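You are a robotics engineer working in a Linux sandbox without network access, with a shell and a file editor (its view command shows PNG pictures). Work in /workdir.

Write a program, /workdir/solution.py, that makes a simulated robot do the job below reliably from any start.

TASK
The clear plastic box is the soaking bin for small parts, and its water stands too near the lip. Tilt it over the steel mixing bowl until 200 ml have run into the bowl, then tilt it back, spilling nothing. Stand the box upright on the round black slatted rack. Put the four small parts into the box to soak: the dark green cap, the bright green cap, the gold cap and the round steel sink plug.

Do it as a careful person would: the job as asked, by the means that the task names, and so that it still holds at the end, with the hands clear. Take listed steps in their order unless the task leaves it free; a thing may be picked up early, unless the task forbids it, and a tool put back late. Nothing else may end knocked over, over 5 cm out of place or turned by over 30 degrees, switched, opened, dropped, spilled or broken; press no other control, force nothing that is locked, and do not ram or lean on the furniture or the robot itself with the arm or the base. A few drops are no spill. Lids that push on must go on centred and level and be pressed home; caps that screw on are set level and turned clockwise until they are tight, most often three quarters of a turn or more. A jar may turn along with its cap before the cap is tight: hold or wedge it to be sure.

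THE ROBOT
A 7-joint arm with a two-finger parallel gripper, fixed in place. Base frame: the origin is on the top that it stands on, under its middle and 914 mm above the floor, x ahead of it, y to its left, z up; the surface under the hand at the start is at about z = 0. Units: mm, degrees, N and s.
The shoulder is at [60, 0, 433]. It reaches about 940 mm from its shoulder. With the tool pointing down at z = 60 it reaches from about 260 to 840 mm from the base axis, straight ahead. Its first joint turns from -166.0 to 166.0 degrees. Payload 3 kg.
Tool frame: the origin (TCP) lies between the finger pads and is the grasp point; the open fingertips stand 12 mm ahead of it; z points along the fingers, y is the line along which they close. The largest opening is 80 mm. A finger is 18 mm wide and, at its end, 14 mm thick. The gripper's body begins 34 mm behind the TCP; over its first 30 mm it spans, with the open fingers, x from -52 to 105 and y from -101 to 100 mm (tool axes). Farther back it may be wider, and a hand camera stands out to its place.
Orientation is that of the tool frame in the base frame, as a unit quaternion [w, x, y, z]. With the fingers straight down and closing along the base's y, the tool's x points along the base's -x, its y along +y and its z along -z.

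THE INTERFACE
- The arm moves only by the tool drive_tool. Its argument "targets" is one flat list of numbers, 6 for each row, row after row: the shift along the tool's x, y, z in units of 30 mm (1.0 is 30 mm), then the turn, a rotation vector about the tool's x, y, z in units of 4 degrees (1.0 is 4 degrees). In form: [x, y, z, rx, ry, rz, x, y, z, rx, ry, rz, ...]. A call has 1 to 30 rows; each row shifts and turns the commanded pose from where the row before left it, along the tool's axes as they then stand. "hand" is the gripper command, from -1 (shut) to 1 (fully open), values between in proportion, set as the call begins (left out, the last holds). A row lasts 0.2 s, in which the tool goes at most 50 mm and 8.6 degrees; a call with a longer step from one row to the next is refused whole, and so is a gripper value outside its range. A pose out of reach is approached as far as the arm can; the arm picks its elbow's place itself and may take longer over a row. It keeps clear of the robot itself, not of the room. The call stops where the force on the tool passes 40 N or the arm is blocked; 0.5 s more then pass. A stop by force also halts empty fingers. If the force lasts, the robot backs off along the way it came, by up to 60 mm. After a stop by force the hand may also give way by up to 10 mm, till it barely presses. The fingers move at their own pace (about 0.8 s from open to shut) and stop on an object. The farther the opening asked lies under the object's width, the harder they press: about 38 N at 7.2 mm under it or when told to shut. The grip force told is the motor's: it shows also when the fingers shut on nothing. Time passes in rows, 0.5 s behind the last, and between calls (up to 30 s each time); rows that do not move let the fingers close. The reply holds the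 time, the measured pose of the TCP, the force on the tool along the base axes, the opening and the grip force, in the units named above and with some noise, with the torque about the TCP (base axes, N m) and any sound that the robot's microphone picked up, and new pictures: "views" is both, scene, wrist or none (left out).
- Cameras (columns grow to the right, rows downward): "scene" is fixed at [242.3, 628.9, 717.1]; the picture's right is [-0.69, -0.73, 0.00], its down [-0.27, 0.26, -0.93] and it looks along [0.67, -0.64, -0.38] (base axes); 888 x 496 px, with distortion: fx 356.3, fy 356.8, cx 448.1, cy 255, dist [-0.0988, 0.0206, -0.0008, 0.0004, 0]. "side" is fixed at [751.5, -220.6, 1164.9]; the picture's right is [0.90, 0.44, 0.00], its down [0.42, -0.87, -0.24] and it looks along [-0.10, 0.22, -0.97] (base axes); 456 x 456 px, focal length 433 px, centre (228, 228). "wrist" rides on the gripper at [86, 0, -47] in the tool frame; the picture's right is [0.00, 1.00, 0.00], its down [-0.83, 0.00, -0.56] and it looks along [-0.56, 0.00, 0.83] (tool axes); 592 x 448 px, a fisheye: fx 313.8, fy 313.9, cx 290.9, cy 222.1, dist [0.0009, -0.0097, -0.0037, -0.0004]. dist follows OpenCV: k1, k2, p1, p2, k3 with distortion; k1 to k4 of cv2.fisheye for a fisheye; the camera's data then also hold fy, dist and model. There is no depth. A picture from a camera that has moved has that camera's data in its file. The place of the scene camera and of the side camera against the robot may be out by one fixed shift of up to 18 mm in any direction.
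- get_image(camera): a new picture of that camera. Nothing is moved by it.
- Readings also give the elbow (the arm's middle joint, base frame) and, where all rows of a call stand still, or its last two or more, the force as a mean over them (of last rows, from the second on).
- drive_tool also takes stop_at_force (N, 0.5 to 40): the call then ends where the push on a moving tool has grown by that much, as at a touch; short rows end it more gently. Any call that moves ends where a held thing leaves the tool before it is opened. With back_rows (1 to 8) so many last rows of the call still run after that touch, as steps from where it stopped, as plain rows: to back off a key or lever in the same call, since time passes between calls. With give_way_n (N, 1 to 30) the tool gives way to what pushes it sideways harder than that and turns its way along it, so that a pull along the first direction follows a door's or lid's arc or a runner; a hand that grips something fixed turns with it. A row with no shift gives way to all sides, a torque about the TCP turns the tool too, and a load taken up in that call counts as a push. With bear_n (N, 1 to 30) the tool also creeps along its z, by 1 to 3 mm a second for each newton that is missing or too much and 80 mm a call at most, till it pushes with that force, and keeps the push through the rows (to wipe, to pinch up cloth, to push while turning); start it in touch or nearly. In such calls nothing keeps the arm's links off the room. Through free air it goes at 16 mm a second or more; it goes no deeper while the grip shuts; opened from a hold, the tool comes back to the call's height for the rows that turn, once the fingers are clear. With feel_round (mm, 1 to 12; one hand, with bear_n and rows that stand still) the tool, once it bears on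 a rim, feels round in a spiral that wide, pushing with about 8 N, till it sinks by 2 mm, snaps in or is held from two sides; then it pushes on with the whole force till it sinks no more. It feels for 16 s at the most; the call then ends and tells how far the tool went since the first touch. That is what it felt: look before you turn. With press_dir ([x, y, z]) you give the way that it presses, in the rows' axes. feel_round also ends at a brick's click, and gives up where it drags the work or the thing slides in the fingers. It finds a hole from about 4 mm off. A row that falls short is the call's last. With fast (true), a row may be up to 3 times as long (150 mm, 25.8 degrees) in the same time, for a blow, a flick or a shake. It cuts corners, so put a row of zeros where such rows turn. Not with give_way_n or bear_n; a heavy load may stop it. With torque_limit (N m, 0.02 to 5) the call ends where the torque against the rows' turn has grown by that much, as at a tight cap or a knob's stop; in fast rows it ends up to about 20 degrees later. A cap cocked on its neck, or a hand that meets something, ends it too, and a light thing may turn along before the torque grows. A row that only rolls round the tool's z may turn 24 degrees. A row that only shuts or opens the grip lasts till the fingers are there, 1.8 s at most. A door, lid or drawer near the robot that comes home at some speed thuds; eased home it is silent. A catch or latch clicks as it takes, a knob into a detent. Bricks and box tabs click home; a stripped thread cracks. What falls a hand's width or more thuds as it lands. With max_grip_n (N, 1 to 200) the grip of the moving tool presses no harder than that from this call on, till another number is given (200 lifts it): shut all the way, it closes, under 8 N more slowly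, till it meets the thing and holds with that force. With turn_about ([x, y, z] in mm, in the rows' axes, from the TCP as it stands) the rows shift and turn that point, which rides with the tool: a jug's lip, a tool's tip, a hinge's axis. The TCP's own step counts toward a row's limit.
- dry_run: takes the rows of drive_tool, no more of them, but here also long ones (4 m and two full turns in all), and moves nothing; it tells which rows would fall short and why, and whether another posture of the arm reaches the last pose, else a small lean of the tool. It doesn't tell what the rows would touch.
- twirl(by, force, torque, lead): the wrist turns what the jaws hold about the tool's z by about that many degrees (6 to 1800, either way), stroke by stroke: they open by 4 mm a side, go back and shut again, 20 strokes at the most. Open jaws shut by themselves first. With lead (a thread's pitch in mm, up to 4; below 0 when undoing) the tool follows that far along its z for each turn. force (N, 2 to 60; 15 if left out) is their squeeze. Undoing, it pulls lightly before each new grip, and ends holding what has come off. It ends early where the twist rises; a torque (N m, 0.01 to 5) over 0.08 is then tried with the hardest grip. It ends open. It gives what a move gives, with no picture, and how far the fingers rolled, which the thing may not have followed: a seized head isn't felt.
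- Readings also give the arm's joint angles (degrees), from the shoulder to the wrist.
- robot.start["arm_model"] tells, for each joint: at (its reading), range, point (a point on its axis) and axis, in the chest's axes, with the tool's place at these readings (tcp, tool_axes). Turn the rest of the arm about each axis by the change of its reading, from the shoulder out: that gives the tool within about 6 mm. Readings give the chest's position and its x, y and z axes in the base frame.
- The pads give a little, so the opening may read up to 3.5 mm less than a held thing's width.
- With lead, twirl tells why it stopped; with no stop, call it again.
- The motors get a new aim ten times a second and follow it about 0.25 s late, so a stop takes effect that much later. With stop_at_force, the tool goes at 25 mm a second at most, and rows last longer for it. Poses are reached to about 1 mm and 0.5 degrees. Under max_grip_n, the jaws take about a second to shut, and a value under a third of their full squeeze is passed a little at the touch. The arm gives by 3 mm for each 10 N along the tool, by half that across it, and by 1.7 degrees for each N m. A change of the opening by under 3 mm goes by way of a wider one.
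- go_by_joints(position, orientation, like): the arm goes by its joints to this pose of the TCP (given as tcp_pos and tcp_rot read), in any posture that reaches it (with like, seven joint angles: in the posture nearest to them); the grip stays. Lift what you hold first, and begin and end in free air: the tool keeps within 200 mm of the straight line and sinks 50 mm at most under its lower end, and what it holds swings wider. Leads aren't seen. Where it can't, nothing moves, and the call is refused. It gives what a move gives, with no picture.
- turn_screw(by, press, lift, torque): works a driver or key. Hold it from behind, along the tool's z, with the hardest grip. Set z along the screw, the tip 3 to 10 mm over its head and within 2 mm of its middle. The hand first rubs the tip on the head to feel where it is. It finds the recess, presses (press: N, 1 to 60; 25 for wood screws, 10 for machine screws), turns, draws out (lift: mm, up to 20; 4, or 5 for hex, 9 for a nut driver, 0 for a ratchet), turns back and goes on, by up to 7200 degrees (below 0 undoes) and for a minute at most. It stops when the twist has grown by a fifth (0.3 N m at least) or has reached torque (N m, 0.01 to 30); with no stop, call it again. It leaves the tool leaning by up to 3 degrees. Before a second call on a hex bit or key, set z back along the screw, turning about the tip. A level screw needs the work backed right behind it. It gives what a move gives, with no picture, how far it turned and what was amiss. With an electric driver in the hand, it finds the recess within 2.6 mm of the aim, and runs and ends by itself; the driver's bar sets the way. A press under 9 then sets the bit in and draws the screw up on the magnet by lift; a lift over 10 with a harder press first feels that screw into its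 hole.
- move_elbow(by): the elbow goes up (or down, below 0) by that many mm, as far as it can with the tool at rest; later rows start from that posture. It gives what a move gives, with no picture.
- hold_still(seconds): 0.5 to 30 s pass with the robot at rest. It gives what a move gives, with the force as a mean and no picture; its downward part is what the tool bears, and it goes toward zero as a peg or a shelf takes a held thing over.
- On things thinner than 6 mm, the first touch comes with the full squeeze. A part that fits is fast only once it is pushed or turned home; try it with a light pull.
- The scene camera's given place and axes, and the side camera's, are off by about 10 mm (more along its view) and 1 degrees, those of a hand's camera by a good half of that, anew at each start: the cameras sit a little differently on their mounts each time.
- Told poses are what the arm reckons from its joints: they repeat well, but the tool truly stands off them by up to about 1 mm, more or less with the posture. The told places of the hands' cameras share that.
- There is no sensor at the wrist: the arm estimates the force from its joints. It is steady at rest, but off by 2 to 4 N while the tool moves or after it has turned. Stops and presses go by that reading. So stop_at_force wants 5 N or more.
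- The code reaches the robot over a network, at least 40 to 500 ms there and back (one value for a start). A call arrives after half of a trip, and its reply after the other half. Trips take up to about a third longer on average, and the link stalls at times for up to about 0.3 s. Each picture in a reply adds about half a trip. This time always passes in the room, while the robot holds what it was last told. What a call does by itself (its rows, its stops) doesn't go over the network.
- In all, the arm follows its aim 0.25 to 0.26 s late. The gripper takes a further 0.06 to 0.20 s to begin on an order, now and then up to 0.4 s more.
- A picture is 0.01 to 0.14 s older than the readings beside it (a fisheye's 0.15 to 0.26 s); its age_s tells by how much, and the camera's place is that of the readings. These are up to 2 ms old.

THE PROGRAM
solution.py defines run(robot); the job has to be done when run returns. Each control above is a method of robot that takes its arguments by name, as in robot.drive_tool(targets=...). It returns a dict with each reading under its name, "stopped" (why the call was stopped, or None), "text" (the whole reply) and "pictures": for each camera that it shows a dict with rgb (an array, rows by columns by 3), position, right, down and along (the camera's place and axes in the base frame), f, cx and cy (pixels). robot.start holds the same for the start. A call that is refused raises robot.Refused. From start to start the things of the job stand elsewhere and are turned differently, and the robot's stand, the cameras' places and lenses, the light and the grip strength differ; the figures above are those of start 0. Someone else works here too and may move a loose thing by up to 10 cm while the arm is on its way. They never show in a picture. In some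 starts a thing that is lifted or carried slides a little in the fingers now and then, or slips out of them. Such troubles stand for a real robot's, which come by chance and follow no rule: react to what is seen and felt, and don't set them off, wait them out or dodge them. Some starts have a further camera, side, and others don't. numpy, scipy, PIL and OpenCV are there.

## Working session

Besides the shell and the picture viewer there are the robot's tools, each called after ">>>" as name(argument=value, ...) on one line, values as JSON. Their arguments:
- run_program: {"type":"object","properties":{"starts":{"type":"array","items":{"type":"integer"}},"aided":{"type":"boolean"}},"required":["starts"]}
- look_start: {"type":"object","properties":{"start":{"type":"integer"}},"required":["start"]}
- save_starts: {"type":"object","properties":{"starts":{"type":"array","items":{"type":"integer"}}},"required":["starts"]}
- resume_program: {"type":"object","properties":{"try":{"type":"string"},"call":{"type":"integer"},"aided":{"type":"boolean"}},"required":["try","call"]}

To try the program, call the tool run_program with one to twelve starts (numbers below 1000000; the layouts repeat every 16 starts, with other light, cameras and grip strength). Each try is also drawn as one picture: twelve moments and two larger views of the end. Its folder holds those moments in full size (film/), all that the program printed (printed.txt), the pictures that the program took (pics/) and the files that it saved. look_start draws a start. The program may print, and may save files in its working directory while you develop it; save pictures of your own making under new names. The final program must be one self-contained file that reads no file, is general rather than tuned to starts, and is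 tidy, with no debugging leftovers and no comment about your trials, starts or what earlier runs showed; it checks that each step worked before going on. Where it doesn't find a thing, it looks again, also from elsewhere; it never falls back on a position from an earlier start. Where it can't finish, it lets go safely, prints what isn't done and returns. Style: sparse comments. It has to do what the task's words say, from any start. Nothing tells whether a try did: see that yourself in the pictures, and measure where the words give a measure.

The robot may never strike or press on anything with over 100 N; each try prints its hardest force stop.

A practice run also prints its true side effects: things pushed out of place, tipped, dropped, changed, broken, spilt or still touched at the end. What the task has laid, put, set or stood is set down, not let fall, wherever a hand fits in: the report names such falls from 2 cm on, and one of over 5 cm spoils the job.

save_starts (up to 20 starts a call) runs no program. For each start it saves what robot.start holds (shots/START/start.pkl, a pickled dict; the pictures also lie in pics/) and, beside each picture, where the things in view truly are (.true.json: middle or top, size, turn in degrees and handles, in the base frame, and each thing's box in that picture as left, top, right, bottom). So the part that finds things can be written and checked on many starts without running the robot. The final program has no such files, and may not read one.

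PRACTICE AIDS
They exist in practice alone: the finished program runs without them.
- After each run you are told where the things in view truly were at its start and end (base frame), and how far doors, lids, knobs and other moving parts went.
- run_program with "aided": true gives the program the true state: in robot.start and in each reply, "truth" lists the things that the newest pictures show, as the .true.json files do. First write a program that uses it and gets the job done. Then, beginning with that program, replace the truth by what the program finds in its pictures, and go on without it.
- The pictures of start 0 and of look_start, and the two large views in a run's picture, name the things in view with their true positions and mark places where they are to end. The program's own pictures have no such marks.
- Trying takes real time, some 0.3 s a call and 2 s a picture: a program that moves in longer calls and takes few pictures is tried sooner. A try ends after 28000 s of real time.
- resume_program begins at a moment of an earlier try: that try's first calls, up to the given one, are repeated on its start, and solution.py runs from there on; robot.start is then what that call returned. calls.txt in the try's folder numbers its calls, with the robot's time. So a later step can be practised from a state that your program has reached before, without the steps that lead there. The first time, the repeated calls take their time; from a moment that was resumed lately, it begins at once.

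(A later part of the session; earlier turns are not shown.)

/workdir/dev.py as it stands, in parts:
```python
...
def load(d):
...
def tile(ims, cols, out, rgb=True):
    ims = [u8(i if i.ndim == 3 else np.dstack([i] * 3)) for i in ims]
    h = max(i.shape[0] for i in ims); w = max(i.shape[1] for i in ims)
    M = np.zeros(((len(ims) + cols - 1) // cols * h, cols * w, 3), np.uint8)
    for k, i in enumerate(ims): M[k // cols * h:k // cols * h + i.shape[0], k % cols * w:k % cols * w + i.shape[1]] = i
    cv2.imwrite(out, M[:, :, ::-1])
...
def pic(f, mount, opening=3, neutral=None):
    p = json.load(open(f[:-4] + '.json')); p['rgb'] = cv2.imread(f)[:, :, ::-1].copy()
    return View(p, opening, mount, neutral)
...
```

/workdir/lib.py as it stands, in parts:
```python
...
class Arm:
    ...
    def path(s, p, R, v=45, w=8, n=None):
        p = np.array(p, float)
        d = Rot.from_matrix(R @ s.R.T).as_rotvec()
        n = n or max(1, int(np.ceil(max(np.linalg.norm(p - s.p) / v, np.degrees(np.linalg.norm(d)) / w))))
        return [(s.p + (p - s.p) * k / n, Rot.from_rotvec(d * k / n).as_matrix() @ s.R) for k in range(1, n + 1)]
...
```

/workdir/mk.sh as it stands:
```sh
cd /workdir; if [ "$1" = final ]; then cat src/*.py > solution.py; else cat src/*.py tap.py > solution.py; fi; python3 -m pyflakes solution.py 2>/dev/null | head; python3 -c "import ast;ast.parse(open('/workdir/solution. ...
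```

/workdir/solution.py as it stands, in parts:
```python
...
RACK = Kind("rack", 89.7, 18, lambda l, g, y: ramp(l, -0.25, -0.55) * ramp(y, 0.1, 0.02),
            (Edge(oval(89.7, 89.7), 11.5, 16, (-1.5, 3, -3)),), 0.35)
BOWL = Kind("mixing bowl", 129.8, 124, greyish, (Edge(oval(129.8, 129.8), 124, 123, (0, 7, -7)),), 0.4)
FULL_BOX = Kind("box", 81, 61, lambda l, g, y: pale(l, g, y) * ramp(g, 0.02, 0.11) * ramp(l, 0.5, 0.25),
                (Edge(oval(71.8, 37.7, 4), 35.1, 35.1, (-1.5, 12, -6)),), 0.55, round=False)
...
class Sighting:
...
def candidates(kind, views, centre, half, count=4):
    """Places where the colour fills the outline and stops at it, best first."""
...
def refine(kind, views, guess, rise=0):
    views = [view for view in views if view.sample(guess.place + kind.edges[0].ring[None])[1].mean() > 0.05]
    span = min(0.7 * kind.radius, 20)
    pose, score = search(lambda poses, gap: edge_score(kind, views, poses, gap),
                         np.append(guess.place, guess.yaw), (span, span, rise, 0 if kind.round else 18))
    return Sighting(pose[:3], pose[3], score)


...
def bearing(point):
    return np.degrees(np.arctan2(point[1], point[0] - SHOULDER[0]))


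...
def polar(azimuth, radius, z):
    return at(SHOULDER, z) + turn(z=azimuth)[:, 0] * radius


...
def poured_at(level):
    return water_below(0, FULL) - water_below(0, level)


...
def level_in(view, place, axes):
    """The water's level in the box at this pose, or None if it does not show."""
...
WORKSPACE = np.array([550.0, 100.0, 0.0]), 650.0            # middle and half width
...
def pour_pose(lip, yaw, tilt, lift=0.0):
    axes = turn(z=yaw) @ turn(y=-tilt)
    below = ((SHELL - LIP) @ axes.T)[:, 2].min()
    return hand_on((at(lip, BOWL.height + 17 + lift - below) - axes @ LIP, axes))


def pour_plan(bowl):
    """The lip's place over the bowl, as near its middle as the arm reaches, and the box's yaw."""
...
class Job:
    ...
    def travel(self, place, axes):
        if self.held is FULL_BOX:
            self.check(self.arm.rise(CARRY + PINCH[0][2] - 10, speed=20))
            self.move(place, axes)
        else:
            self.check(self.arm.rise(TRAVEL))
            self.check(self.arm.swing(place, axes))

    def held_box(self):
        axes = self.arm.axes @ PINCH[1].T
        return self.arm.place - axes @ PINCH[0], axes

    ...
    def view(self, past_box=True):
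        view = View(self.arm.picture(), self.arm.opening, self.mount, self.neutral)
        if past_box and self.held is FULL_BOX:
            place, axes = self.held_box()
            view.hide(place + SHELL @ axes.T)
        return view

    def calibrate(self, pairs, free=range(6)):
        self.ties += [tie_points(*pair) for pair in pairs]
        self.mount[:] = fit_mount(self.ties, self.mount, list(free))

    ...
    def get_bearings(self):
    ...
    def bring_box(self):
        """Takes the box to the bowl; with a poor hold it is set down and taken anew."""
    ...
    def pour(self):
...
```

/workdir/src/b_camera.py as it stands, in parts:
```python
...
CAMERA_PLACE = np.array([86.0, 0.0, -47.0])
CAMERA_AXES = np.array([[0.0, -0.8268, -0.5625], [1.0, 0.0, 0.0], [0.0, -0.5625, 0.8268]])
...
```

```bash
cd /workdir && cp solution.py final_034.py && sh mk.sh && cat >> solution.py <<'E'
def _body(self):
    self.get_bearings(); self.bring_box()
    place = polar(bearing(self.home[0]), 560, 0)
    self.seen[BOWL] = Sighting(place)
    self.travel(*pour_pose(*pour_plan(place), 0, lift=40))
    before = level_in(self.view(past_box=False), *self.held_box())
    self.pour()
    after = level_in(self.view(past_box=False), *self.held_box())
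    print('levels', before, after, 'ml', after and round(poured_at(after)))
Job.run = _body
E
```

```text
(no output)
```

>>> run_program(starts=[305,306,311,304], aided=true)

```text
start 305: the program ran to its end; ended at 118 s after 41 calls; force stops 0; side effects: spilled 201 ml or g; food box is still touched; something was spilt; picture: runs/035_start305/film.png
truly, at the start (base frame, mm): food box middle [488.0, 259.0, 30.0], turned -49.0 degrees; steel mixing bowl middle [735.0, 576.0, 63.0], turned -128.0 degrees; trivet middle [341.0, 119.0, 9.0], turned -145.0 degrees; green bottle cap middle [474.0, 474.0, 8.0], turned -135.0 degrees; plug middle [544.0, 422.0, 14.0], turned -153.0 degrees; lid middle [311.0, 325.0, 10.0], turned -135.0 degrees; lid middle [233.0, 262.0, 9.0], turned -135.0 degrees
truly, at the end (base frame, mm): food box middle [499.0, 363.0, 170.0], turned -70.0 degrees; steel mixing bowl middle [735.0, 576.0, 63.0], turned -128.0 degrees; trivet middle [341.0, 119.0, 9.0], turned -145.0 degrees; green bottle cap middle [474.0, 474.0, 8.0], turned -135.0 degrees; plug middle [544.0, 422.0, 14.0], turned -153.0 degrees; lid middle [311.0, 325.0, 10.0], turned -135.0 degrees; lid middle [233.0, 262.0, 9.0], turned -135.0 degrees
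levels 35.60000000000003 12.800000000000004 ml 212

start 306: the program ran to its end; ended at 120 s after 41 calls; force stops 0; side effects: spilled 200 ml or g; food box is still touched; something was spilt; picture: runs/035_start306/film.png
truly, at the start (base frame, mm): food box middle [537.0, 324.0, 30.0], turned 20.0 degrees; steel mixing bowl middle [665.0, 644.0, 63.0], turned -14.0 degrees; trivet middle [320.0, 160.0, 9.0], turned 39.0 degrees; green bottle cap middle [509.0, 509.0, 8.0], turned -135.0 degrees; plug middle [304.0, 453.0, 14.0], turned 46.0 degrees; lid middle [346.0, 361.0, 10.0], turned -135.0 degrees; lid middle [269.0, 297.0, 9.0], turned -135.0 degrees
truly, at the end (base frame, mm): food box middle [447.0, 418.0, 171.0], turned 118.0 degrees; steel mixing bowl middle [665.0, 644.0, 63.0], turned -14.0 degrees; trivet middle [320.0, 160.0, 9.0], turned 39.0 degrees; green bottle cap middle [509.0, 509.0, 8.0], turned -135.0 degrees; plug middle [304.0, 453.0, 14.0], turned 46.0 degrees; lid middle [346.0, 361.0, 10.0], turned -135.0 degrees; lid middle [269.0, 297.0, 9.0], turned -135.0 degrees
levels 35.40000000000003 13.400000000000004 ml 207

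start 311: the program ran to its end; ended at 120 s after 41 calls; force stops 0; side effects: spilled 197 ml or g; food box is still touched; something was spilt; picture: runs/035_start311/film.png
truly, at the start (base frame, mm): food box middle [742.0, -203.0, 30.0], turned -180.0 degrees; steel mixing bowl middle [970.0, -100.0, 63.0], turned 180.0 degrees; trivet middle [266.0, -52.0, 9.0], turned -13.0 degrees; green bottle cap middle [770.0, 0.0, 8.0], turned 180.0 degrees; plug middle [606.0, 91.0, 14.0], turned -80.0 degrees; lid middle [550.0, 10.0, 10.0], turned 180.0 degrees; lid middle [450.0, 20.0, 9.0], turned 180.0 degrees; white enamel bowl middle [175.0, -265.0, 39.0], turned 180.0 degrees
truly, at the end (base frame, mm): food box middle [628.0, -43.0, 171.0], turned -113.0 degrees; steel mixing bowl middle [970.0, -100.0, 63.0], turned 180.0 degrees; trivet middle [266.0, -52.0, 9.0], turned -13.0 degrees; green bottle cap middle [770.0, 0.0, 8.0], turned 180.0 degrees; plug middle [606.0, 91.0, 14.0], turned -80.0 degrees; lid middle [550.0, 10.0, 10.0], turned 180.0 degrees; lid middle [450.0, 20.0, 9.0], turned 180.0 degrees
levels 35.800000000000026 14.600000000000007 ml 196

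start 304: the program ran to its end; ended at 119 s after 41 calls; force stops 0; side effects: spilled 202 ml or g; food box is still touched; something was spilt; picture: runs/035_start304/film.png
truly, at the start (base frame, mm): food box middle [666.0, -204.0, 30.0], turned 171.0 degrees; steel mixing bowl middle [967.0, -53.0, 63.0], turned -94.0 degrees; trivet middle [360.0, -136.0, 9.0], turned 15.0 degrees; green bottle cap middle [720.0, 0.0, 8.0], turned 180.0 degrees; plug middle [614.0, -22.0, 14.0], turned 32.0 degrees; lid middle [500.0, 10.0, 10.0], turned 180.0 degrees; lid middle [400.0, 20.0, 9.0], turned 180.0 degrees
truly, at the end (base frame, mm): food box middle [627.0, -58.0, 172.0], turned -115.0 degrees; steel mixing bowl middle [967.0, -53.0, 63.0], turned -94.0 degrees; trivet middle [360.0, -136.0, 9.0], turned 15.0 degrees; green bottle cap middle [720.0, 0.0, 8.0], turned 180.0 degrees; plug middle [614.0, -22.0, 14.0], turned 32.0 degrees; lid middle [500.0, 10.0, 10.0], turned 180.0 degrees; lid middle [400.0, 20.0, 9.0], turned 180.0 degrees
levels 36.40000000000003 14.000000000000005 ml 202
```

```bash
cd /workdir && sh mk.sh final && cmp solution.py final_034.py && echo same
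```

```text
same
```

>>> run_program(starts=[312,313,314,315,316,317,318,319])

```text
start 312: the program ran to its end; ended at 344 s after 135 calls; force stops 0; side effects: none; picture: runs/036_start312/film.png
truly, at the start (base frame, mm): food box middle [655.0, -189.0, 30.0], turned 158.0 degrees; steel mixing bowl middle [936.0, -73.0, 63.0], turned -80.0 degrees; trivet middle [422.0, -126.0, 9.0], turned -96.0 degrees; green bottle cap middle [720.0, 0.0, 8.0], turned -180.0 degrees; plug middle [708.0, 94.0, 14.0], turned -149.0 degrees; lid middle [500.0, 10.0, 10.0], turned -180.0 degrees; lid middle [400.0, 20.0, 9.0], turned -180.0 degrees
truly, at the end (base frame, mm): food box middle [423.0, -127.0, 48.0], turned -170.0 degrees; steel mixing bowl middle [936.0, -73.0, 63.0], turned -80.0 degrees; trivet middle [422.0, -126.0, 9.0], turned -96.0 degrees; green bottle cap middle [380.0, -133.0, 30.0], turned 121.0 degrees; plug middle [451.0, -121.0, 37.0], turned -87.0 degrees; lid middle [401.0, -113.0, 32.0], turned 9.0 degrees; lid middle [406.0, -147.0, 31.0], turned 173.0 degrees; white enamel bowl middle [125.0, -265.0, 39.0], turned -180.0 degrees

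start 313: the program ran to its end; ended at 360 s after 136 calls; force stops 0; side effects: none; picture: runs/036_start313/film.png
truly, at the start (base frame, mm): food box middle [573.0, -130.0, 30.0], turned -10.0 degrees; steel mixing bowl middle [947.0, 4.0, 63.0], turned 154.0 degrees; trivet middle [266.0, -29.0, 9.0], turned 178.0 degrees; green bottle cap middle [720.0, 0.0, 8.0], turned 180.0 degrees; plug middle [700.0, 96.0, 14.0], turned -171.0 degrees; lid middle [500.0, 10.0, 10.0], turned 180.0 degrees; lid middle [400.0, 20.0, 9.0], turned 180.0 degrees
truly, at the end (base frame, mm): food box middle [284.0, -26.0, 48.0], turned -82.0 degrees; steel mixing bowl middle [947.0, 4.0, 63.0], turned 154.0 degrees; trivet middle [266.0, -29.0, 9.0], turned 178.0 degrees; green bottle cap middle [274.0, 18.0, 30.0], turned 27.0 degrees; plug middle [287.0, -51.0, 41.0], turned -171.0 degrees; lid middle [297.0, 2.0, 32.0], turned 152.0 degrees; lid middle [263.0, -4.0, 38.0], turned -163.0 degrees; white enamel bowl middle [125.0, -265.0, 39.0], turned 180.0 degrees; lemon middle [-60.0, -240.0, 29.0], turned -150.0 degrees

start 314: the program ran to its end; ended at 344 s after 137 calls; force stops 0; side effects: none; picture: runs/036_start314/film.png
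truly, at the start (base frame, mm): food box middle [498.0, 315.0, 30.0], turned -137.0 degrees; steel mixing bowl middle [638.0, 617.0, 63.0], turned -47.0 degrees; trivet middle [308.0, 126.0, 9.0], turned -53.0 degrees; green bottle cap middle [474.0, 474.0, 8.0], turned -135.0 degrees; plug middle [305.0, 444.0, 14.0], turned -121.0 degrees; lid middle [311.0, 325.0, 10.0], turned -135.0 degrees; lid middle [233.0, 262.0, 9.0], turned -135.0 degrees
truly, at the end (base frame, mm): food box middle [305.0, 129.0, 48.0], turned -17.0 degrees; steel mixing bowl middle [638.0, 617.0, 63.0], turned -47.0 degrees; trivet middle [308.0, 126.0, 9.0], turned -53.0 degrees; green bottle cap middle [343.0, 121.0, 30.0], turned -101.0 degrees; plug middle [276.0, 138.0, 40.0], turned -141.0 degrees; lid middle [317.0, 108.0, 32.0], turned -144.0 degrees; lid middle [332.0, 138.0, 39.0], turned 54.0 degrees; white enamel bowl middle [240.0, -134.0, 39.0], turned -135.0 degrees

start 315: the program ran to its end; ended at 382 s after 160 calls; force stops 0; side effects: none; picture: runs/036_start315/film.png
truly, at the start (base frame, mm): food box middle [609.0, 374.0, 30.0], turned -36.0 degrees; steel mixing bowl middle [702.0, 626.0, 63.0], turned -125.0 degrees; trivet middle [409.0, 193.0, 9.0], turned -29.0 degrees; green bottle cap middle [509.0, 509.0, 8.0], turned -135.0 degrees; plug middle [377.0, 458.0, 14.0], turned -111.0 degrees; lid middle [346.0, 361.0, 10.0], turned -135.0 degrees; lid middle [269.0, 297.0, 9.0], turned -135.0 degrees; white enamel bowl middle [276.0, -99.0, 39.0], turned -135.0 degrees
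truly, at the end (base frame, mm): food box middle [403.0, 191.0, 48.0], turned -119.0 degrees; steel mixing bowl middle [702.0, 626.0, 63.0], turned -125.0 degrees; trivet middle [409.0, 193.0, 9.0], turned -29.0 degrees; green bottle cap middle [379.0, 153.0, 30.0], turned 143.0 degrees; plug middle [417.0, 216.0, 40.0], turned 34.0 degrees; lid middle [380.0, 182.0, 32.0], turned 43.0 degrees; lid middle [409.0, 166.0, 31.0], turned 140.0 degrees; white enamel bowl middle [276.0, -99.0, 39.0], turned -135.0 degrees; butcher block board middle [746.0, 18.0, 19.0], turned -135.0 degrees

start 316: the program ran to its end; ended at 366 s after 134 calls; force stops 0; side effects: none; picture: runs/036_start316/film.png
truly, at the start (base frame, mm): food box middle [503.0, 331.0, 30.0], turned 122.0 degrees; steel mixing bowl middle [692.0, 621.0, 63.0], turned -71.0 degrees; trivet middle [327.0, 144.0, 9.0], turned 63.0 degrees; green bottle cap middle [509.0, 509.0, 8.0], turned -135.0 degrees; plug middle [410.0, 513.0, 14.0], turned -153.0 degrees; lid middle [346.0, 361.0, 10.0], turned -135.0 degrees; lid middle [269.0, 297.0, 9.0], turned -135.0 degrees; kataifi pastry strip middle [787.0, -51.0, 126.0]; kataifi pastry strip middle [785.0, -48.0, 114.0]; kataifi pastry strip middle [819.0, -19.0, 128.0]; kataifi pastry strip middle [823.0, -27.0, 117.0]; clear plastic bag middle [822.0, -25.0, 88.0]; kataifi pastry strip middle [857.0, 6.0, 126.0]; kataifi pastry bundle middle [820.0, -21.0, 74.0]; kataifi pastry strip middle [856.0, 5.0, 114.0]; butcher block board middle [746.0, 18.0, 19.0], turned -135.0 degrees
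truly, at the end (base frame, mm): food box middle [322.0, 141.0, 48.0], turned 44.0 degrees; steel mixing bowl middle [692.0, 621.0, 63.0], turned -71.0 degrees; trivet middle [327.0, 144.0, 9.0], turned 63.0 degrees; green bottle cap middle [284.0, 113.0, 30.0], turned -46.0 degrees; plug middle [343.0, 161.0, 41.0], turned -106.0 degrees; lid middle [297.0, 139.0, 32.0], turned -82.0 degrees; lid middle [319.0, 116.0, 31.0], turned 37.0 degrees; white enamel bowl middle [276.0, -99.0, 39.0], turned -135.0 degrees

start 317: the program ran to its end; ended at 369 s after 135 calls; force stops 0; side effects: none; picture: runs/036_start317/film.png
truly, at the start (base frame, mm): food box middle [572.0, 326.0, 30.0], turned -150.0 degrees; steel mixing bowl middle [638.0, 669.0, 63.0], turned 129.0 degrees; trivet middle [308.0, 130.0, 9.0], turned 37.0 degrees; green bottle cap middle [474.0, 474.0, 8.0], turned -135.0 degrees; plug middle [338.0, 458.0, 14.0], turned 171.0 degrees; lid middle [311.0, 325.0, 10.0], turned -135.0 degrees; lid middle [233.0, 262.0, 9.0], turned -135.0 degrees; kataifi pastry strip middle [751.0, -86.0, 126.0]; kataifi pastry strip middle [749.0, -83.0, 114.0]
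truly, at the end (base frame, mm): food box middle [309.0, 129.0, 48.0], turned -17.0 degrees; steel mixing bowl middle [638.0, 669.0, 63.0], turned 129.0 degrees; trivet middle [308.0, 130.0, 9.0], turned 37.0 degrees; green bottle cap middle [352.0, 112.0, 30.0], turned -118.0 degrees; plug middle [281.0, 137.0, 36.0], turned 150.0 degrees; lid middle [324.0, 108.0, 32.0], turned -141.0 degrees; lid middle [339.0, 137.0, 38.0], turned 54.0 degrees; white enamel bowl middle [240.0, -134.0, 39.0], turned -135.0 degrees

start 318: the program ran to its end; ended at 361 s after 143 calls; force stops 0; side effects: none; picture: runs/036_start318/film.png
truly, at the start (base frame, mm): food box middle [538.0, 366.0, 30.0], turned -47.0 degrees; steel mixing bowl middle [735.0, 604.0, 63.0], turned 129.0 degrees; trivet middle [296.0, 113.0, 9.0], turned 41.0 degrees; green bottle cap middle [474.0, 474.0, 8.0], turned -135.0 degrees; plug middle [436.0, 214.0, 14.0], turned 171.0 degrees; lid middle [311.0, 325.0, 10.0], turned -135.0 degrees; lid middle [233.0, 262.0, 9.0], turned -135.0 degrees; kataifi pastry strip middle [751.0, -86.0, 126.0]; kataifi pastry strip middle [749.0, -83.0, 114.0]; kataifi pastry strip middle [784.0, -54.0, 128.0]; kataifi pastry strip middle [787.0, -63.0, 117.0]; clear plastic bag middle [786.0, -60.0, 88.0]; kataifi pastry strip middle [822.0, -30.0, 126.0]; kataifi pastry strip middle [821.0, -30.0, 114.0]; kataifi pastry bundle middle [785.0, -56.0, 74.0]; butcher block board middle [711.0, -18.0, 19.0], turned -135.0 degrees
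truly, at the end (base frame, mm): food box middle [295.0, 111.0, 48.0], turned -4.0 degrees; steel mixing bowl middle [735.0, 604.0, 63.0], turned 129.0 degrees; trivet middle [296.0, 113.0, 9.0], turned 41.0 degrees; green bottle cap middle [337.0, 107.0, 30.0], turned -132.0 degrees; plug middle [264.0, 113.0, 40.0], turned 142.0 degrees; lid middle [312.0, 93.0, 32.0], turned -131.0 degrees; lid middle [314.0, 127.0, 31.0], turned 60.0 degrees; white enamel bowl middle [240.0, -134.0, 39.0], turned -135.0 degrees

start 319: the program ran to its end; ended at 355 s after 138 calls; force stops 0; side effects: none; picture: runs/036_start319/film.png
truly, at the start (base frame, mm): food box middle [571.0, -130.0, 30.0], turned -88.0 degrees; steel mixing bowl middle [870.0, -105.0, 63.0], turned -70.0 degrees; trivet middle [342.0, -112.0, 9.0], turned 178.0 degrees; green bottle cap middle [620.0, 0.0, 8.0], turned 180.0 degrees; plug middle [588.0, 89.0, 14.0], turned 41.0 degrees; lid middle [400.0, 10.0, 10.0], turned 180.0 degrees; lid middle [300.0, 20.0, 9.0], turned 180.0 degrees
truly, at the end (base frame, mm): food box middle [338.0, -108.0, 48.0], turned 173.0 degrees; steel mixing bowl middle [870.0, -105.0, 63.0], turned -70.0 degrees; trivet middle [342.0, -112.0, 9.0], turned 178.0 degrees; green bottle cap middle [294.0, -101.0, 30.0], turned 177.0 degrees; plug middle [366.0, -111.0, 41.0], turned 85.0 degrees; lid middle [322.0, -90.0, 32.0], turned 5.0 degrees; lid middle [318.0, -122.0, 31.0], turned -14.0 degrees; white enamel bowl middle [25.0, -265.0, 39.0], turned 180.0 degrees
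```

```bash
cd /workdir; cat runs/036_*/printed.txt; python3 vol.py runs/036_*; cp v/m.png v/vol36.png; cat > seq.py <<'E'
from dev import *
import json
for d in sys.argv[1:]:
    fs=sorted(glob.glob(d+'/pics/*_wrist.png')); out=[]
    for f in fs:
        p=json.load(open(f[:-4]+'.json')); A=np.array([p['right'],p['down'],p['along']]).T@CAMERA_AXES.T; t=np.array(p['position'])-A@CAMERA_PLACE
        out.append('%d:%d,%d,%d'%(int(os.path.basename(f)[:3]),*t))
    print(d[-3:],len(fs),' '.join(out[7:]))
E
mv seq.py picseq.py; python3 picseq.py runs/034_start309 runs/036_start315 runs/036_start318 runs/034_start308; for d in runs/034_* runs/036_*; do echo -n "${d: -3}:$(ls $d/pics/*_wrist.png | wc -l) "; done
```

```text
312 pours 1 level 11.8 poured 221 ml calls 135
313 pours 1 level 12.0 poured 220 ml calls 136
314 pours 1 level 14.2 poured 200 ml calls 137
315 pours 1 level 13.4 poured 207 ml calls 160
316 pours 1 level 14.0 poured 202 ml calls 134
317 pours 1 level 13.4 poured 207 ml calls 135
318 pours 1 level 13.6 poured 205 ml calls 143
319 pours 1 level 12.8 poured 212 ml calls 137
309 43 18:427,-309,430 20:539,0,430 23:427,308,430 26:701,-166,260 28:703,-167,190 31:703,-166,190 35:681,-176,151 38:687,-176,86 46:868,74,227 60:865,71,187 62:529,-179,257 66:414,-74,99 76:415,-74,174 78:742,0,260 82:748,-2,148 84:761,-2,70 91:391,-109,175 101:384,-109,175 103:420,15,260 106:419,15,260 109:449,17,151 112:449,19,71 118:418,-126,175 127:392,-129,174 129:520,7,260 131:519,8,259 135:549,8,152 137:550,7,72 143:424,-101,175 152:391,-95,175 154:483,86,259 157:511,94,154 160:513,94,73 165:439,-116,174 174:438,-116,174 175:438,-116,174
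315 44 18:582,356,260 21:583,358,190 23:583,357,190 27:578,333,150 30:582,340,86 46:582,357,260 50:579,336,150 53:584,341,86 60:564,633,228 73:564,632,187 75:537,231,258 80:374,214,99 89:374,214,174 92:488,487,260 95:507,510,149 98:508,510,69 105:394,175,175 114:391,169,174 116:251,272,260 119:267,297,150 122:266,297,71 128:420,192,175 137:411,167,174 139:326,337,260 142:345,361,151 145:346,361,71 150:400,209,174 159:380,183,175 162:358,432,260 165:373,458,153 167:374,458,73 172:357,432,260 175:418,419,153 177:419,420,73 183:421,216,174 192:418,214,175 193:418,214,175
318 41 18:513,347,259 20:514,349,190 23:513,349,190 27:500,332,150 30:505,337,86 38:591,612,227 52:594,611,188 54:426,144,256 59:291,73,100 69:290,73,174 71:453,453,260 75:473,475,150 77:472,474,70 84:317,111,174 94:322,109,175 96:242,275,260 100:232,261,151 102:232,262,71 108:290,127,174 117:315,129,175 120:291,301,260 123:310,326,152 125:310,326,71 131:286,101,174 140:312,93,174 142:407,200,259 146:434,211,153 148:434,214,74 152:408,200,259 156:526,211,153 158:526,215,73 164:271,118,174 172:264,114,175 173:264,114,175
308 38 18:578,-171,260 20:579,-171,190 23:579,-171,190 27:559,-174,152 30:565,-175,86 38:856,-9,228 52:856,-11,187 55:459,-241,256 59:346,-118,100 69:345,-117,174 71:591,3,260 75:621,1,149 77:620,1,70 84:335,-160,175 94:327,-161,175 96:389,26,260 100:303,21,151 102:301,21,71 108:365,-163,174 117:341,-175,174 119:390,10,259 123:401,10,151 125:400,11,72 131:361,-137,175 140:331,-142,175 142:373,105,260 146:361,103,153 148:360,102,73 154:384,-144,174 163:381,-143,175 164:381,-143,175
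304:38 305:39 306:38 307:40 308:38 309:43 310:38 311:40 312:39 313:38 314:39 315:44 316:38 317:38 318:41 319:39 
```

View /workdir/v/vol36.png

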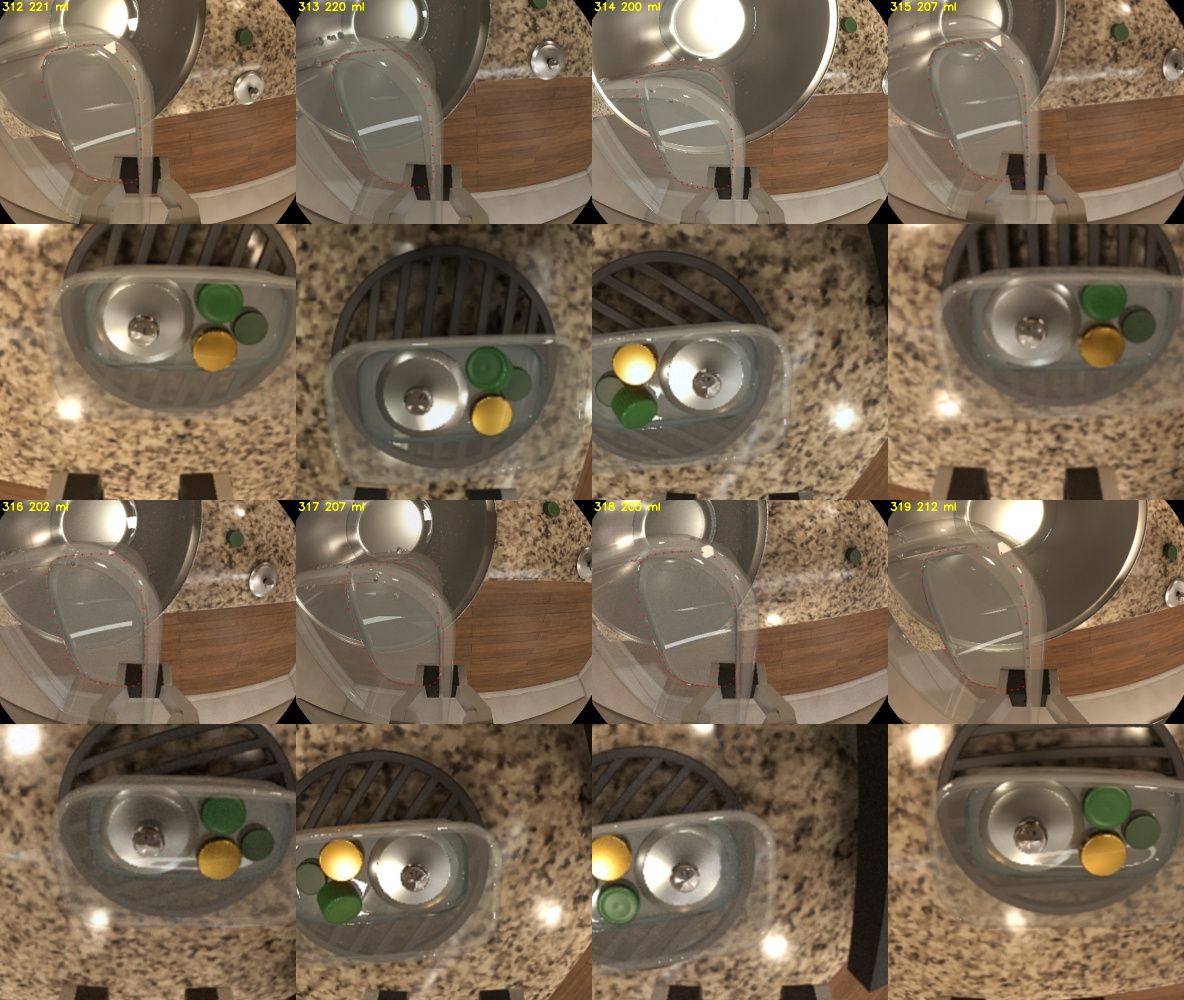

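```bash
cd /workdir && python3 - <<'E'
from dev import *
import json
ims=[]
for d,ns in (('034_start309',(10,13,15,26)),('036_start315',(30,46,167,172)),('036_start318',(142,148,152,158))):
    for n in ns:
        f='runs/%s/pics/%03d_wrist.png'%(d,n); p=json.load(open(f[:-4]+'.json')); A=np.array([p['right'],p['down'],p['along']]).T@CAMERA_AXES.T; t=np.array(p['position'])-A@CAMERA_PLACE
        im=cv2.resize(cv2.imread(f)[:,:,::-1],None,fx=.65,fy=.65,interpolation=cv2.INTER_AREA); cv2.putText(im,'%s %d %s'%(d[-3:],n,t.astype(int)),(4,18),0,.55,(255,255,0),2); ims.append(im)
tile(ims,4,'v/m.png')
E
python3 - <<'E'
import glob,os,json,numpy as np
from dev import *
for f in sorted(glob.glob('runs/034_start309/pics/*_wrist.json'))[:9]:
    p=json.load(open(f)); A=np.array([p['right'],p['down'],p['along']]).T@CAMERA_AXES.T; print(f[-14:-11],(np.array(p['position'])-A@CAMERA_PLACE).round())
E
sed -n '22,42p' runs/036_start315/calls.txt | tr '\n' ';'; echo; sed -n '133,146p' runs/036_start315/calls.txt | tr '\n' ';'
sh mk.sh && cat >> solution.py <<'E'
def _body(self):
    self.get_bearings(); self.bring_box()
    place = polar(bearing(self.home[0]), 560, 0)
    self.seen[BOWL] = Sighting(place)
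    self.travel(*pour_pose(*pour_plan(place), 0, lift=40))
    self.pour()
    after = level_in(self.view(past_box=False), *self.held_box())
    print('level', after, 'ml', after and round(poured_at(after)))
Job.run = _body
E
```

```text
000 [525. 180. 407.]
002 [428. 308. 430.]
004 [540.  -1. 430.]
007 [ 428. -309.  431.]
010 [391.  -0. 400.]
013 [760. -25. 340.]
015 [ 384. -104.  260.]
018 [ 428. -309.  430.]
020 [540.  -0. 430.]
22 68.8 s drive_tool;23 69.6 s drive_tool;24 72.7 s drive_tool;25 74.8 s drive_tool;26 77.8 s drive_tool;27 80.2 s drive_tool;28 82.4 s drive_tool;29 87.4 s drive_tool;30 89.4 s drive_tool;31 91.5 s drive_tool;32 93.1 s drive_tool;33 94.7 s drive_tool;34 95.8 s go_by_joints;35 96.5 s drive_tool;36 99.0 s go_by_joints;37 102.6 s drive_tool;38 103.3 s drive_tool;39 107.2 s drive_tool;40 107.9 s drive_tool;41 110.8 s drive_tool;42 112.8 s drive_tool;
133 326.1 s drive_tool;134 326.8 s drive_tool;135 331.5 s drive_tool;136 332.2 s drive_tool;137 334.3 s drive_tool;138 335.7 s drive_tool;139 338.1 s go_by_joints;140 338.8 s drive_tool;141 343.2 s go_by_joints;142 345.7 s drive_tool;143 346.4 s drive_tool;144 351.1 s drive_tool;145 351.8 s drive_tool;146 355.3 s drive_tool;
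```

View /workdir/v/m.png

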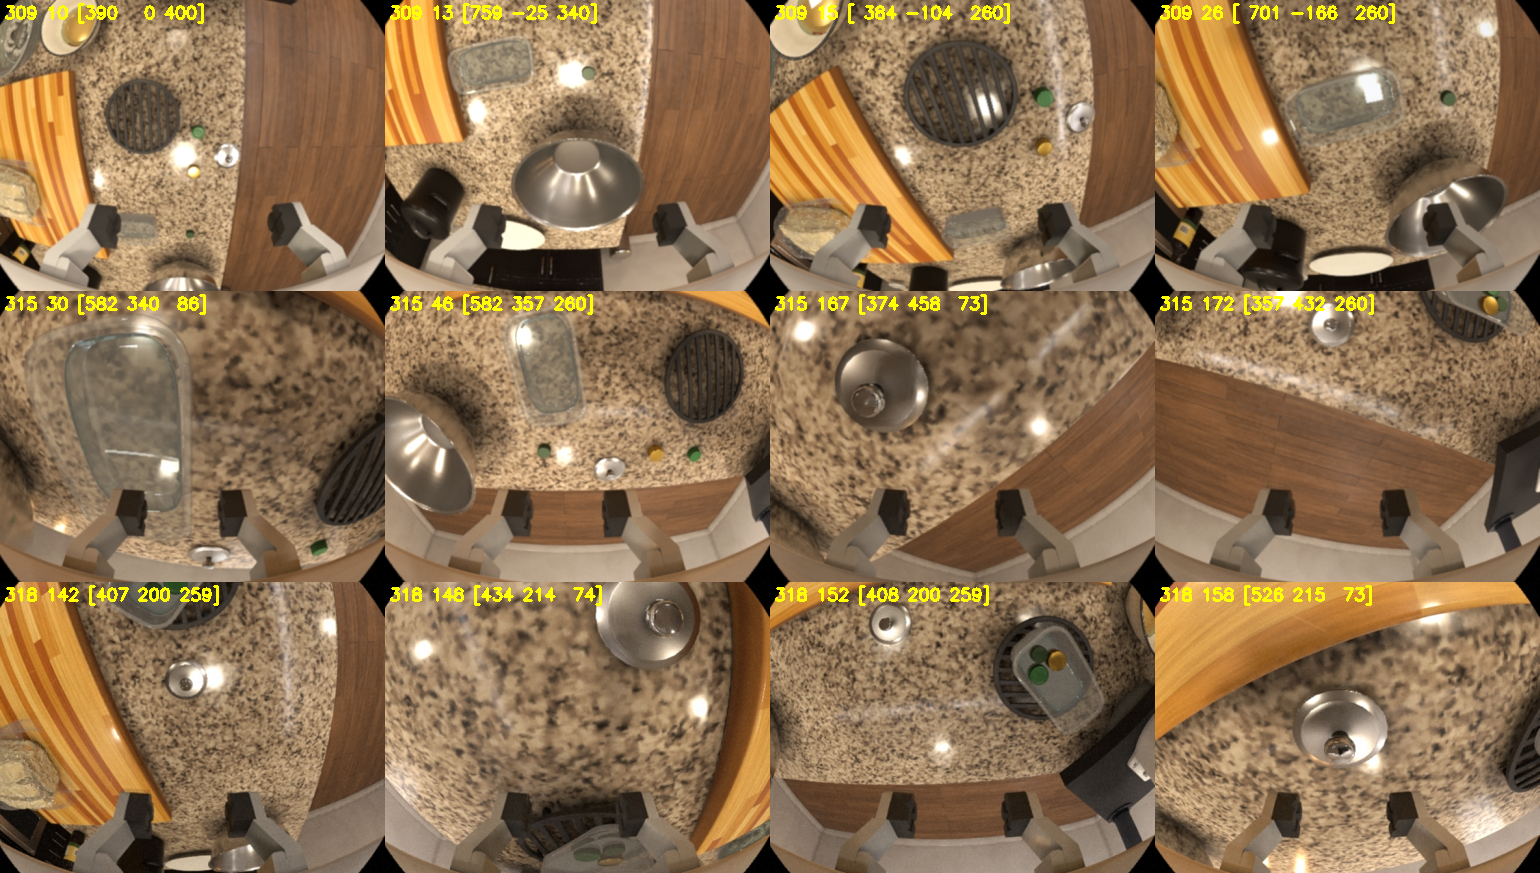

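>>> run_program(starts=[312,313], aided=true)

```text
start 312: the program ran to its end; ended at 117 s after 40 calls; force stops 0; side effects: spilled 200 ml or g; food box is still touched; something was spilt; picture: runs/037_start312/film.png
truly, at the start (base frame, mm): food box middle [655.0, -189.0, 30.0], turned 158.0 degrees; steel mixing bowl middle [936.0, -73.0, 63.0], turned -80.0 degrees; trivet middle [422.0, -126.0, 9.0], turned -96.0 degrees; green bottle cap middle [720.0, 0.0, 8.0], turned -180.0 degrees; plug middle [708.0, 94.0, 14.0], turned -149.0 degrees; lid middle [500.0, 10.0, 10.0], turned -180.0 degrees; lid middle [400.0, 20.0, 9.0], turned -180.0 degrees
truly, at the end (base frame, mm): food box middle [628.0, -48.0, 172.0], turned -114.0 degrees; steel mixing bowl middle [936.0, -73.0, 63.0], turned -80.0 degrees; trivet middle [422.0, -126.0, 9.0], turned -96.0 degrees; green bottle cap middle [720.0, 0.0, 8.0], turned -180.0 degrees; plug middle [708.0, 94.0, 14.0], turned -149.0 degrees; lid middle [500.0, 10.0, 10.0], turned -180.0 degrees; lid middle [400.0, 20.0, 9.0], turned -180.0 degrees
level 13.400000000000004 ml 207

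start 313: the program ran to its end; ended at 158 s after 55 calls; force stops 0; side effects: spilled 202 ml or g; food box is still touched; something was spilt; picture: runs/037_start313/film.png
truly, at the start (base frame, mm): food box middle [573.0, -130.0, 30.0], turned -10.0 degrees; steel mixing bowl middle [947.0, 4.0, 63.0], turned 154.0 degrees; trivet middle [266.0, -29.0, 9.0], turned 178.0 degrees; green bottle cap middle [720.0, 0.0, 8.0], turned 180.0 degrees; plug middle [700.0, 96.0, 14.0], turned -171.0 degrees; lid middle [500.0, 10.0, 10.0], turned 180.0 degrees; lid middle [400.0, 20.0, 9.0], turned 180.0 degrees
truly, at the end (base frame, mm): food box middle [630.0, -8.0, 171.0], turned 70.0 degrees; steel mixing bowl middle [947.0, 4.0, 63.0], turned 154.0 degrees; trivet middle [266.0, -29.0, 9.0], turned 178.0 degrees; green bottle cap middle [720.0, 0.0, 8.0], turned 180.0 degrees; plug middle [700.0, 96.0, 14.0], turned -171.0 degrees; lid middle [500.0, 10.0, 10.0], turned 180.0 degrees; lid middle [400.0, 20.0, 9.0], turned 180.0 degrees
level 11.800000000000002 ml 221
```

```bash
cd /workdir && sh mk.sh final && cmp solution.py final_034.py; cat > first.py <<'E'
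from dev import *
import json
from multiprocessing import Pool
class R: start=dict(tcp_pos=[0,0,0],tcp_rot=[0,0,1,0],grip_width=80,stopped=None)
def go(d):
    fs=sorted(glob.glob(d+'/pics/*_wrist.png'))[:5]; j=Job(R)
    V=[pic(f,j.mount,80) for f in fs]; start,views=V[0],V[1:]
    j.calibrate([(start,v) for v in views]+list(zip(views,views[1:])))
    out=d[-3:]
    for k in FULL_BOX,BOWL,RACK:
        c=candidates(k,V,*WORKSPACE); r=[refine(k,V,g) for g in c]
        out+=' | '+' '.join('%d,%d:%.2f/%.2f'%(*a.place[:2],g.score,a.score) for g,a in sorted(zip(c,r),key=lambda x:-x[0].score*x[1].score)[:2])
    return out
if __name__=='__main__':
    with Pool(2) as P:
        for o in P.map(go,sys.argv[1:]): print(o)
E
python3 first.py runs/034_* runs/036_*
python3 - <<'E'
from dev import *
import json
ims=[]
for d in ('036_start312','037_start312'):
    fs=sorted(glob.glob('runs/%s/pics/*_wrist.png'%d))
    def tp(f):
        p=json.load(open(f[:-4]+'.json')); A=np.array([p['right'],p['down'],p['along']]).T@CAMERA_AXES.T; return np.array(p['position'])-A@CAMERA_PLACE
    sel=[f for f in fs if 220<tp(f)[2]<232 and tp(f)[0]>800][:1]+[f for f in fs[10:] if 183<tp(f)[2]<189.3][:1]
    for f in sel:
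        im=cv2.imread(f)[:,:,::-1].copy()[40:420,20:400]
        for y in range(0,380,40): im[y,::4]=(255,0,0); im[::4,y]=(255,0,0)
        cv2.putText(im,d[:3]+' '+f[-13:-10],(4,18),0,.6,(255,255,0),2); ims.append(im)
tile(ims,4,'v/m.png')
E
```

```text
304 | 664,-203:0.69/0.65 165,-539:0.35/0.32 | 965,-55:0.74/0.74 112,-459:0.34/0.41 | 359,-135:0.73/0.76 1024,-468:0.28/0.49
305 | 487,258:0.75/0.64 387,-229:0.31/0.32 | 733,578:0.77/0.66 15,127:0.77/0.31 | 340,119:0.78/0.77 -50,101:0.46/0.15
306 | 538,324:0.76/0.66 503,-224:0.28/0.33 | 663,646:0.86/0.79 1003,573:0.32/0.37 | 320,160:0.78/0.73 1060,412:0.39/0.42
307 | 549,289:0.72/0.61 492,-214:0.33/0.37 | 637,626:0.80/0.74 1000,554:0.28/0.46 | 346,150:0.80/0.74 59,92:0.53/0.26
308 | 606,-180:0.75/0.59 74,-458:0.40/0.41 | 876,-116:0.88/0.70 18,-459:0.64/0.51 | 356,-154:0.78/0.77 936,-447:0.41/0.48
309 | 730,-173:0.74/0.55 161,-427:0.41/0.33 | 971,-32:0.79/0.71 177,-483:0.41/0.36 | 412,-112:0.82/0.72 1160,79:0.24/0.12
310 | 628,-125:0.75/0.66 66,-443:0.40/0.38 | 883,-95:0.83/0.69 21,-458:0.62/0.54 | 309,-167:0.79/0.71 935,-448:0.41/0.40
311 | 739,-202:0.73/0.58 1109,-159:0.42/0.29 | 967,-103:0.79/0.71 150,-459:0.49/0.33 | 265,-51:0.81/0.71 925,-84:0.29/0.08
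312 | 655,-186:0.70/0.58 125,-429:0.43/0.32 | 936,-73:0.81/0.75 110,-458:0.46/0.48 | 422,-125:0.82/0.75 1039,-454:0.46/0.46
313 | 573,-128:0.78/0.68 161,-525:0.38/0.33 | 948,5:0.85/0.72 110,-457:0.49/0.42 | 266,-27:0.78/0.76 1177,-13:0.21/0.13
314 | 497,314:0.75/0.61 385,-227:0.35/0.32 | 633,619:0.77/0.73 14,117:0.71/0.26 | 307,126:0.77/0.76 20,96:0.43/0.25
315 | 607,373:0.75/0.61 492,-216:0.32/0.34 | 700,627:0.85/0.71 1000,554:0.30/0.55 | 409,193:0.78/0.70 687,608:0.25/0.09
316 | 502,330:0.69/0.69 840,704:0.43/0.33 | 686,622:0.83/0.76 971,525:0.59/0.36 | 326,143:0.78/0.72 689,612:0.25/0.11
317 | 571,324:0.74/0.74 746,733:0.43/0.27 | 632,668:0.86/0.76 389,-300:0.49/0.22 | 308,129:0.75/0.74 1006,381:0.32/0.44
318 | 537,365:0.70/0.67 472,-265:0.30/0.33 | 730,608:0.70/0.61 370,-307:0.53/0.21 | 295,113:0.75/0.73 723,520:0.30/0.10
319 | 568,-129:0.70/0.62 16,-533:0.33/0.30 | 867,-108:0.82/0.70 18,-457:0.59/0.46 | 340,-111:0.79/0.76 936,-449:0.39/0.44
```

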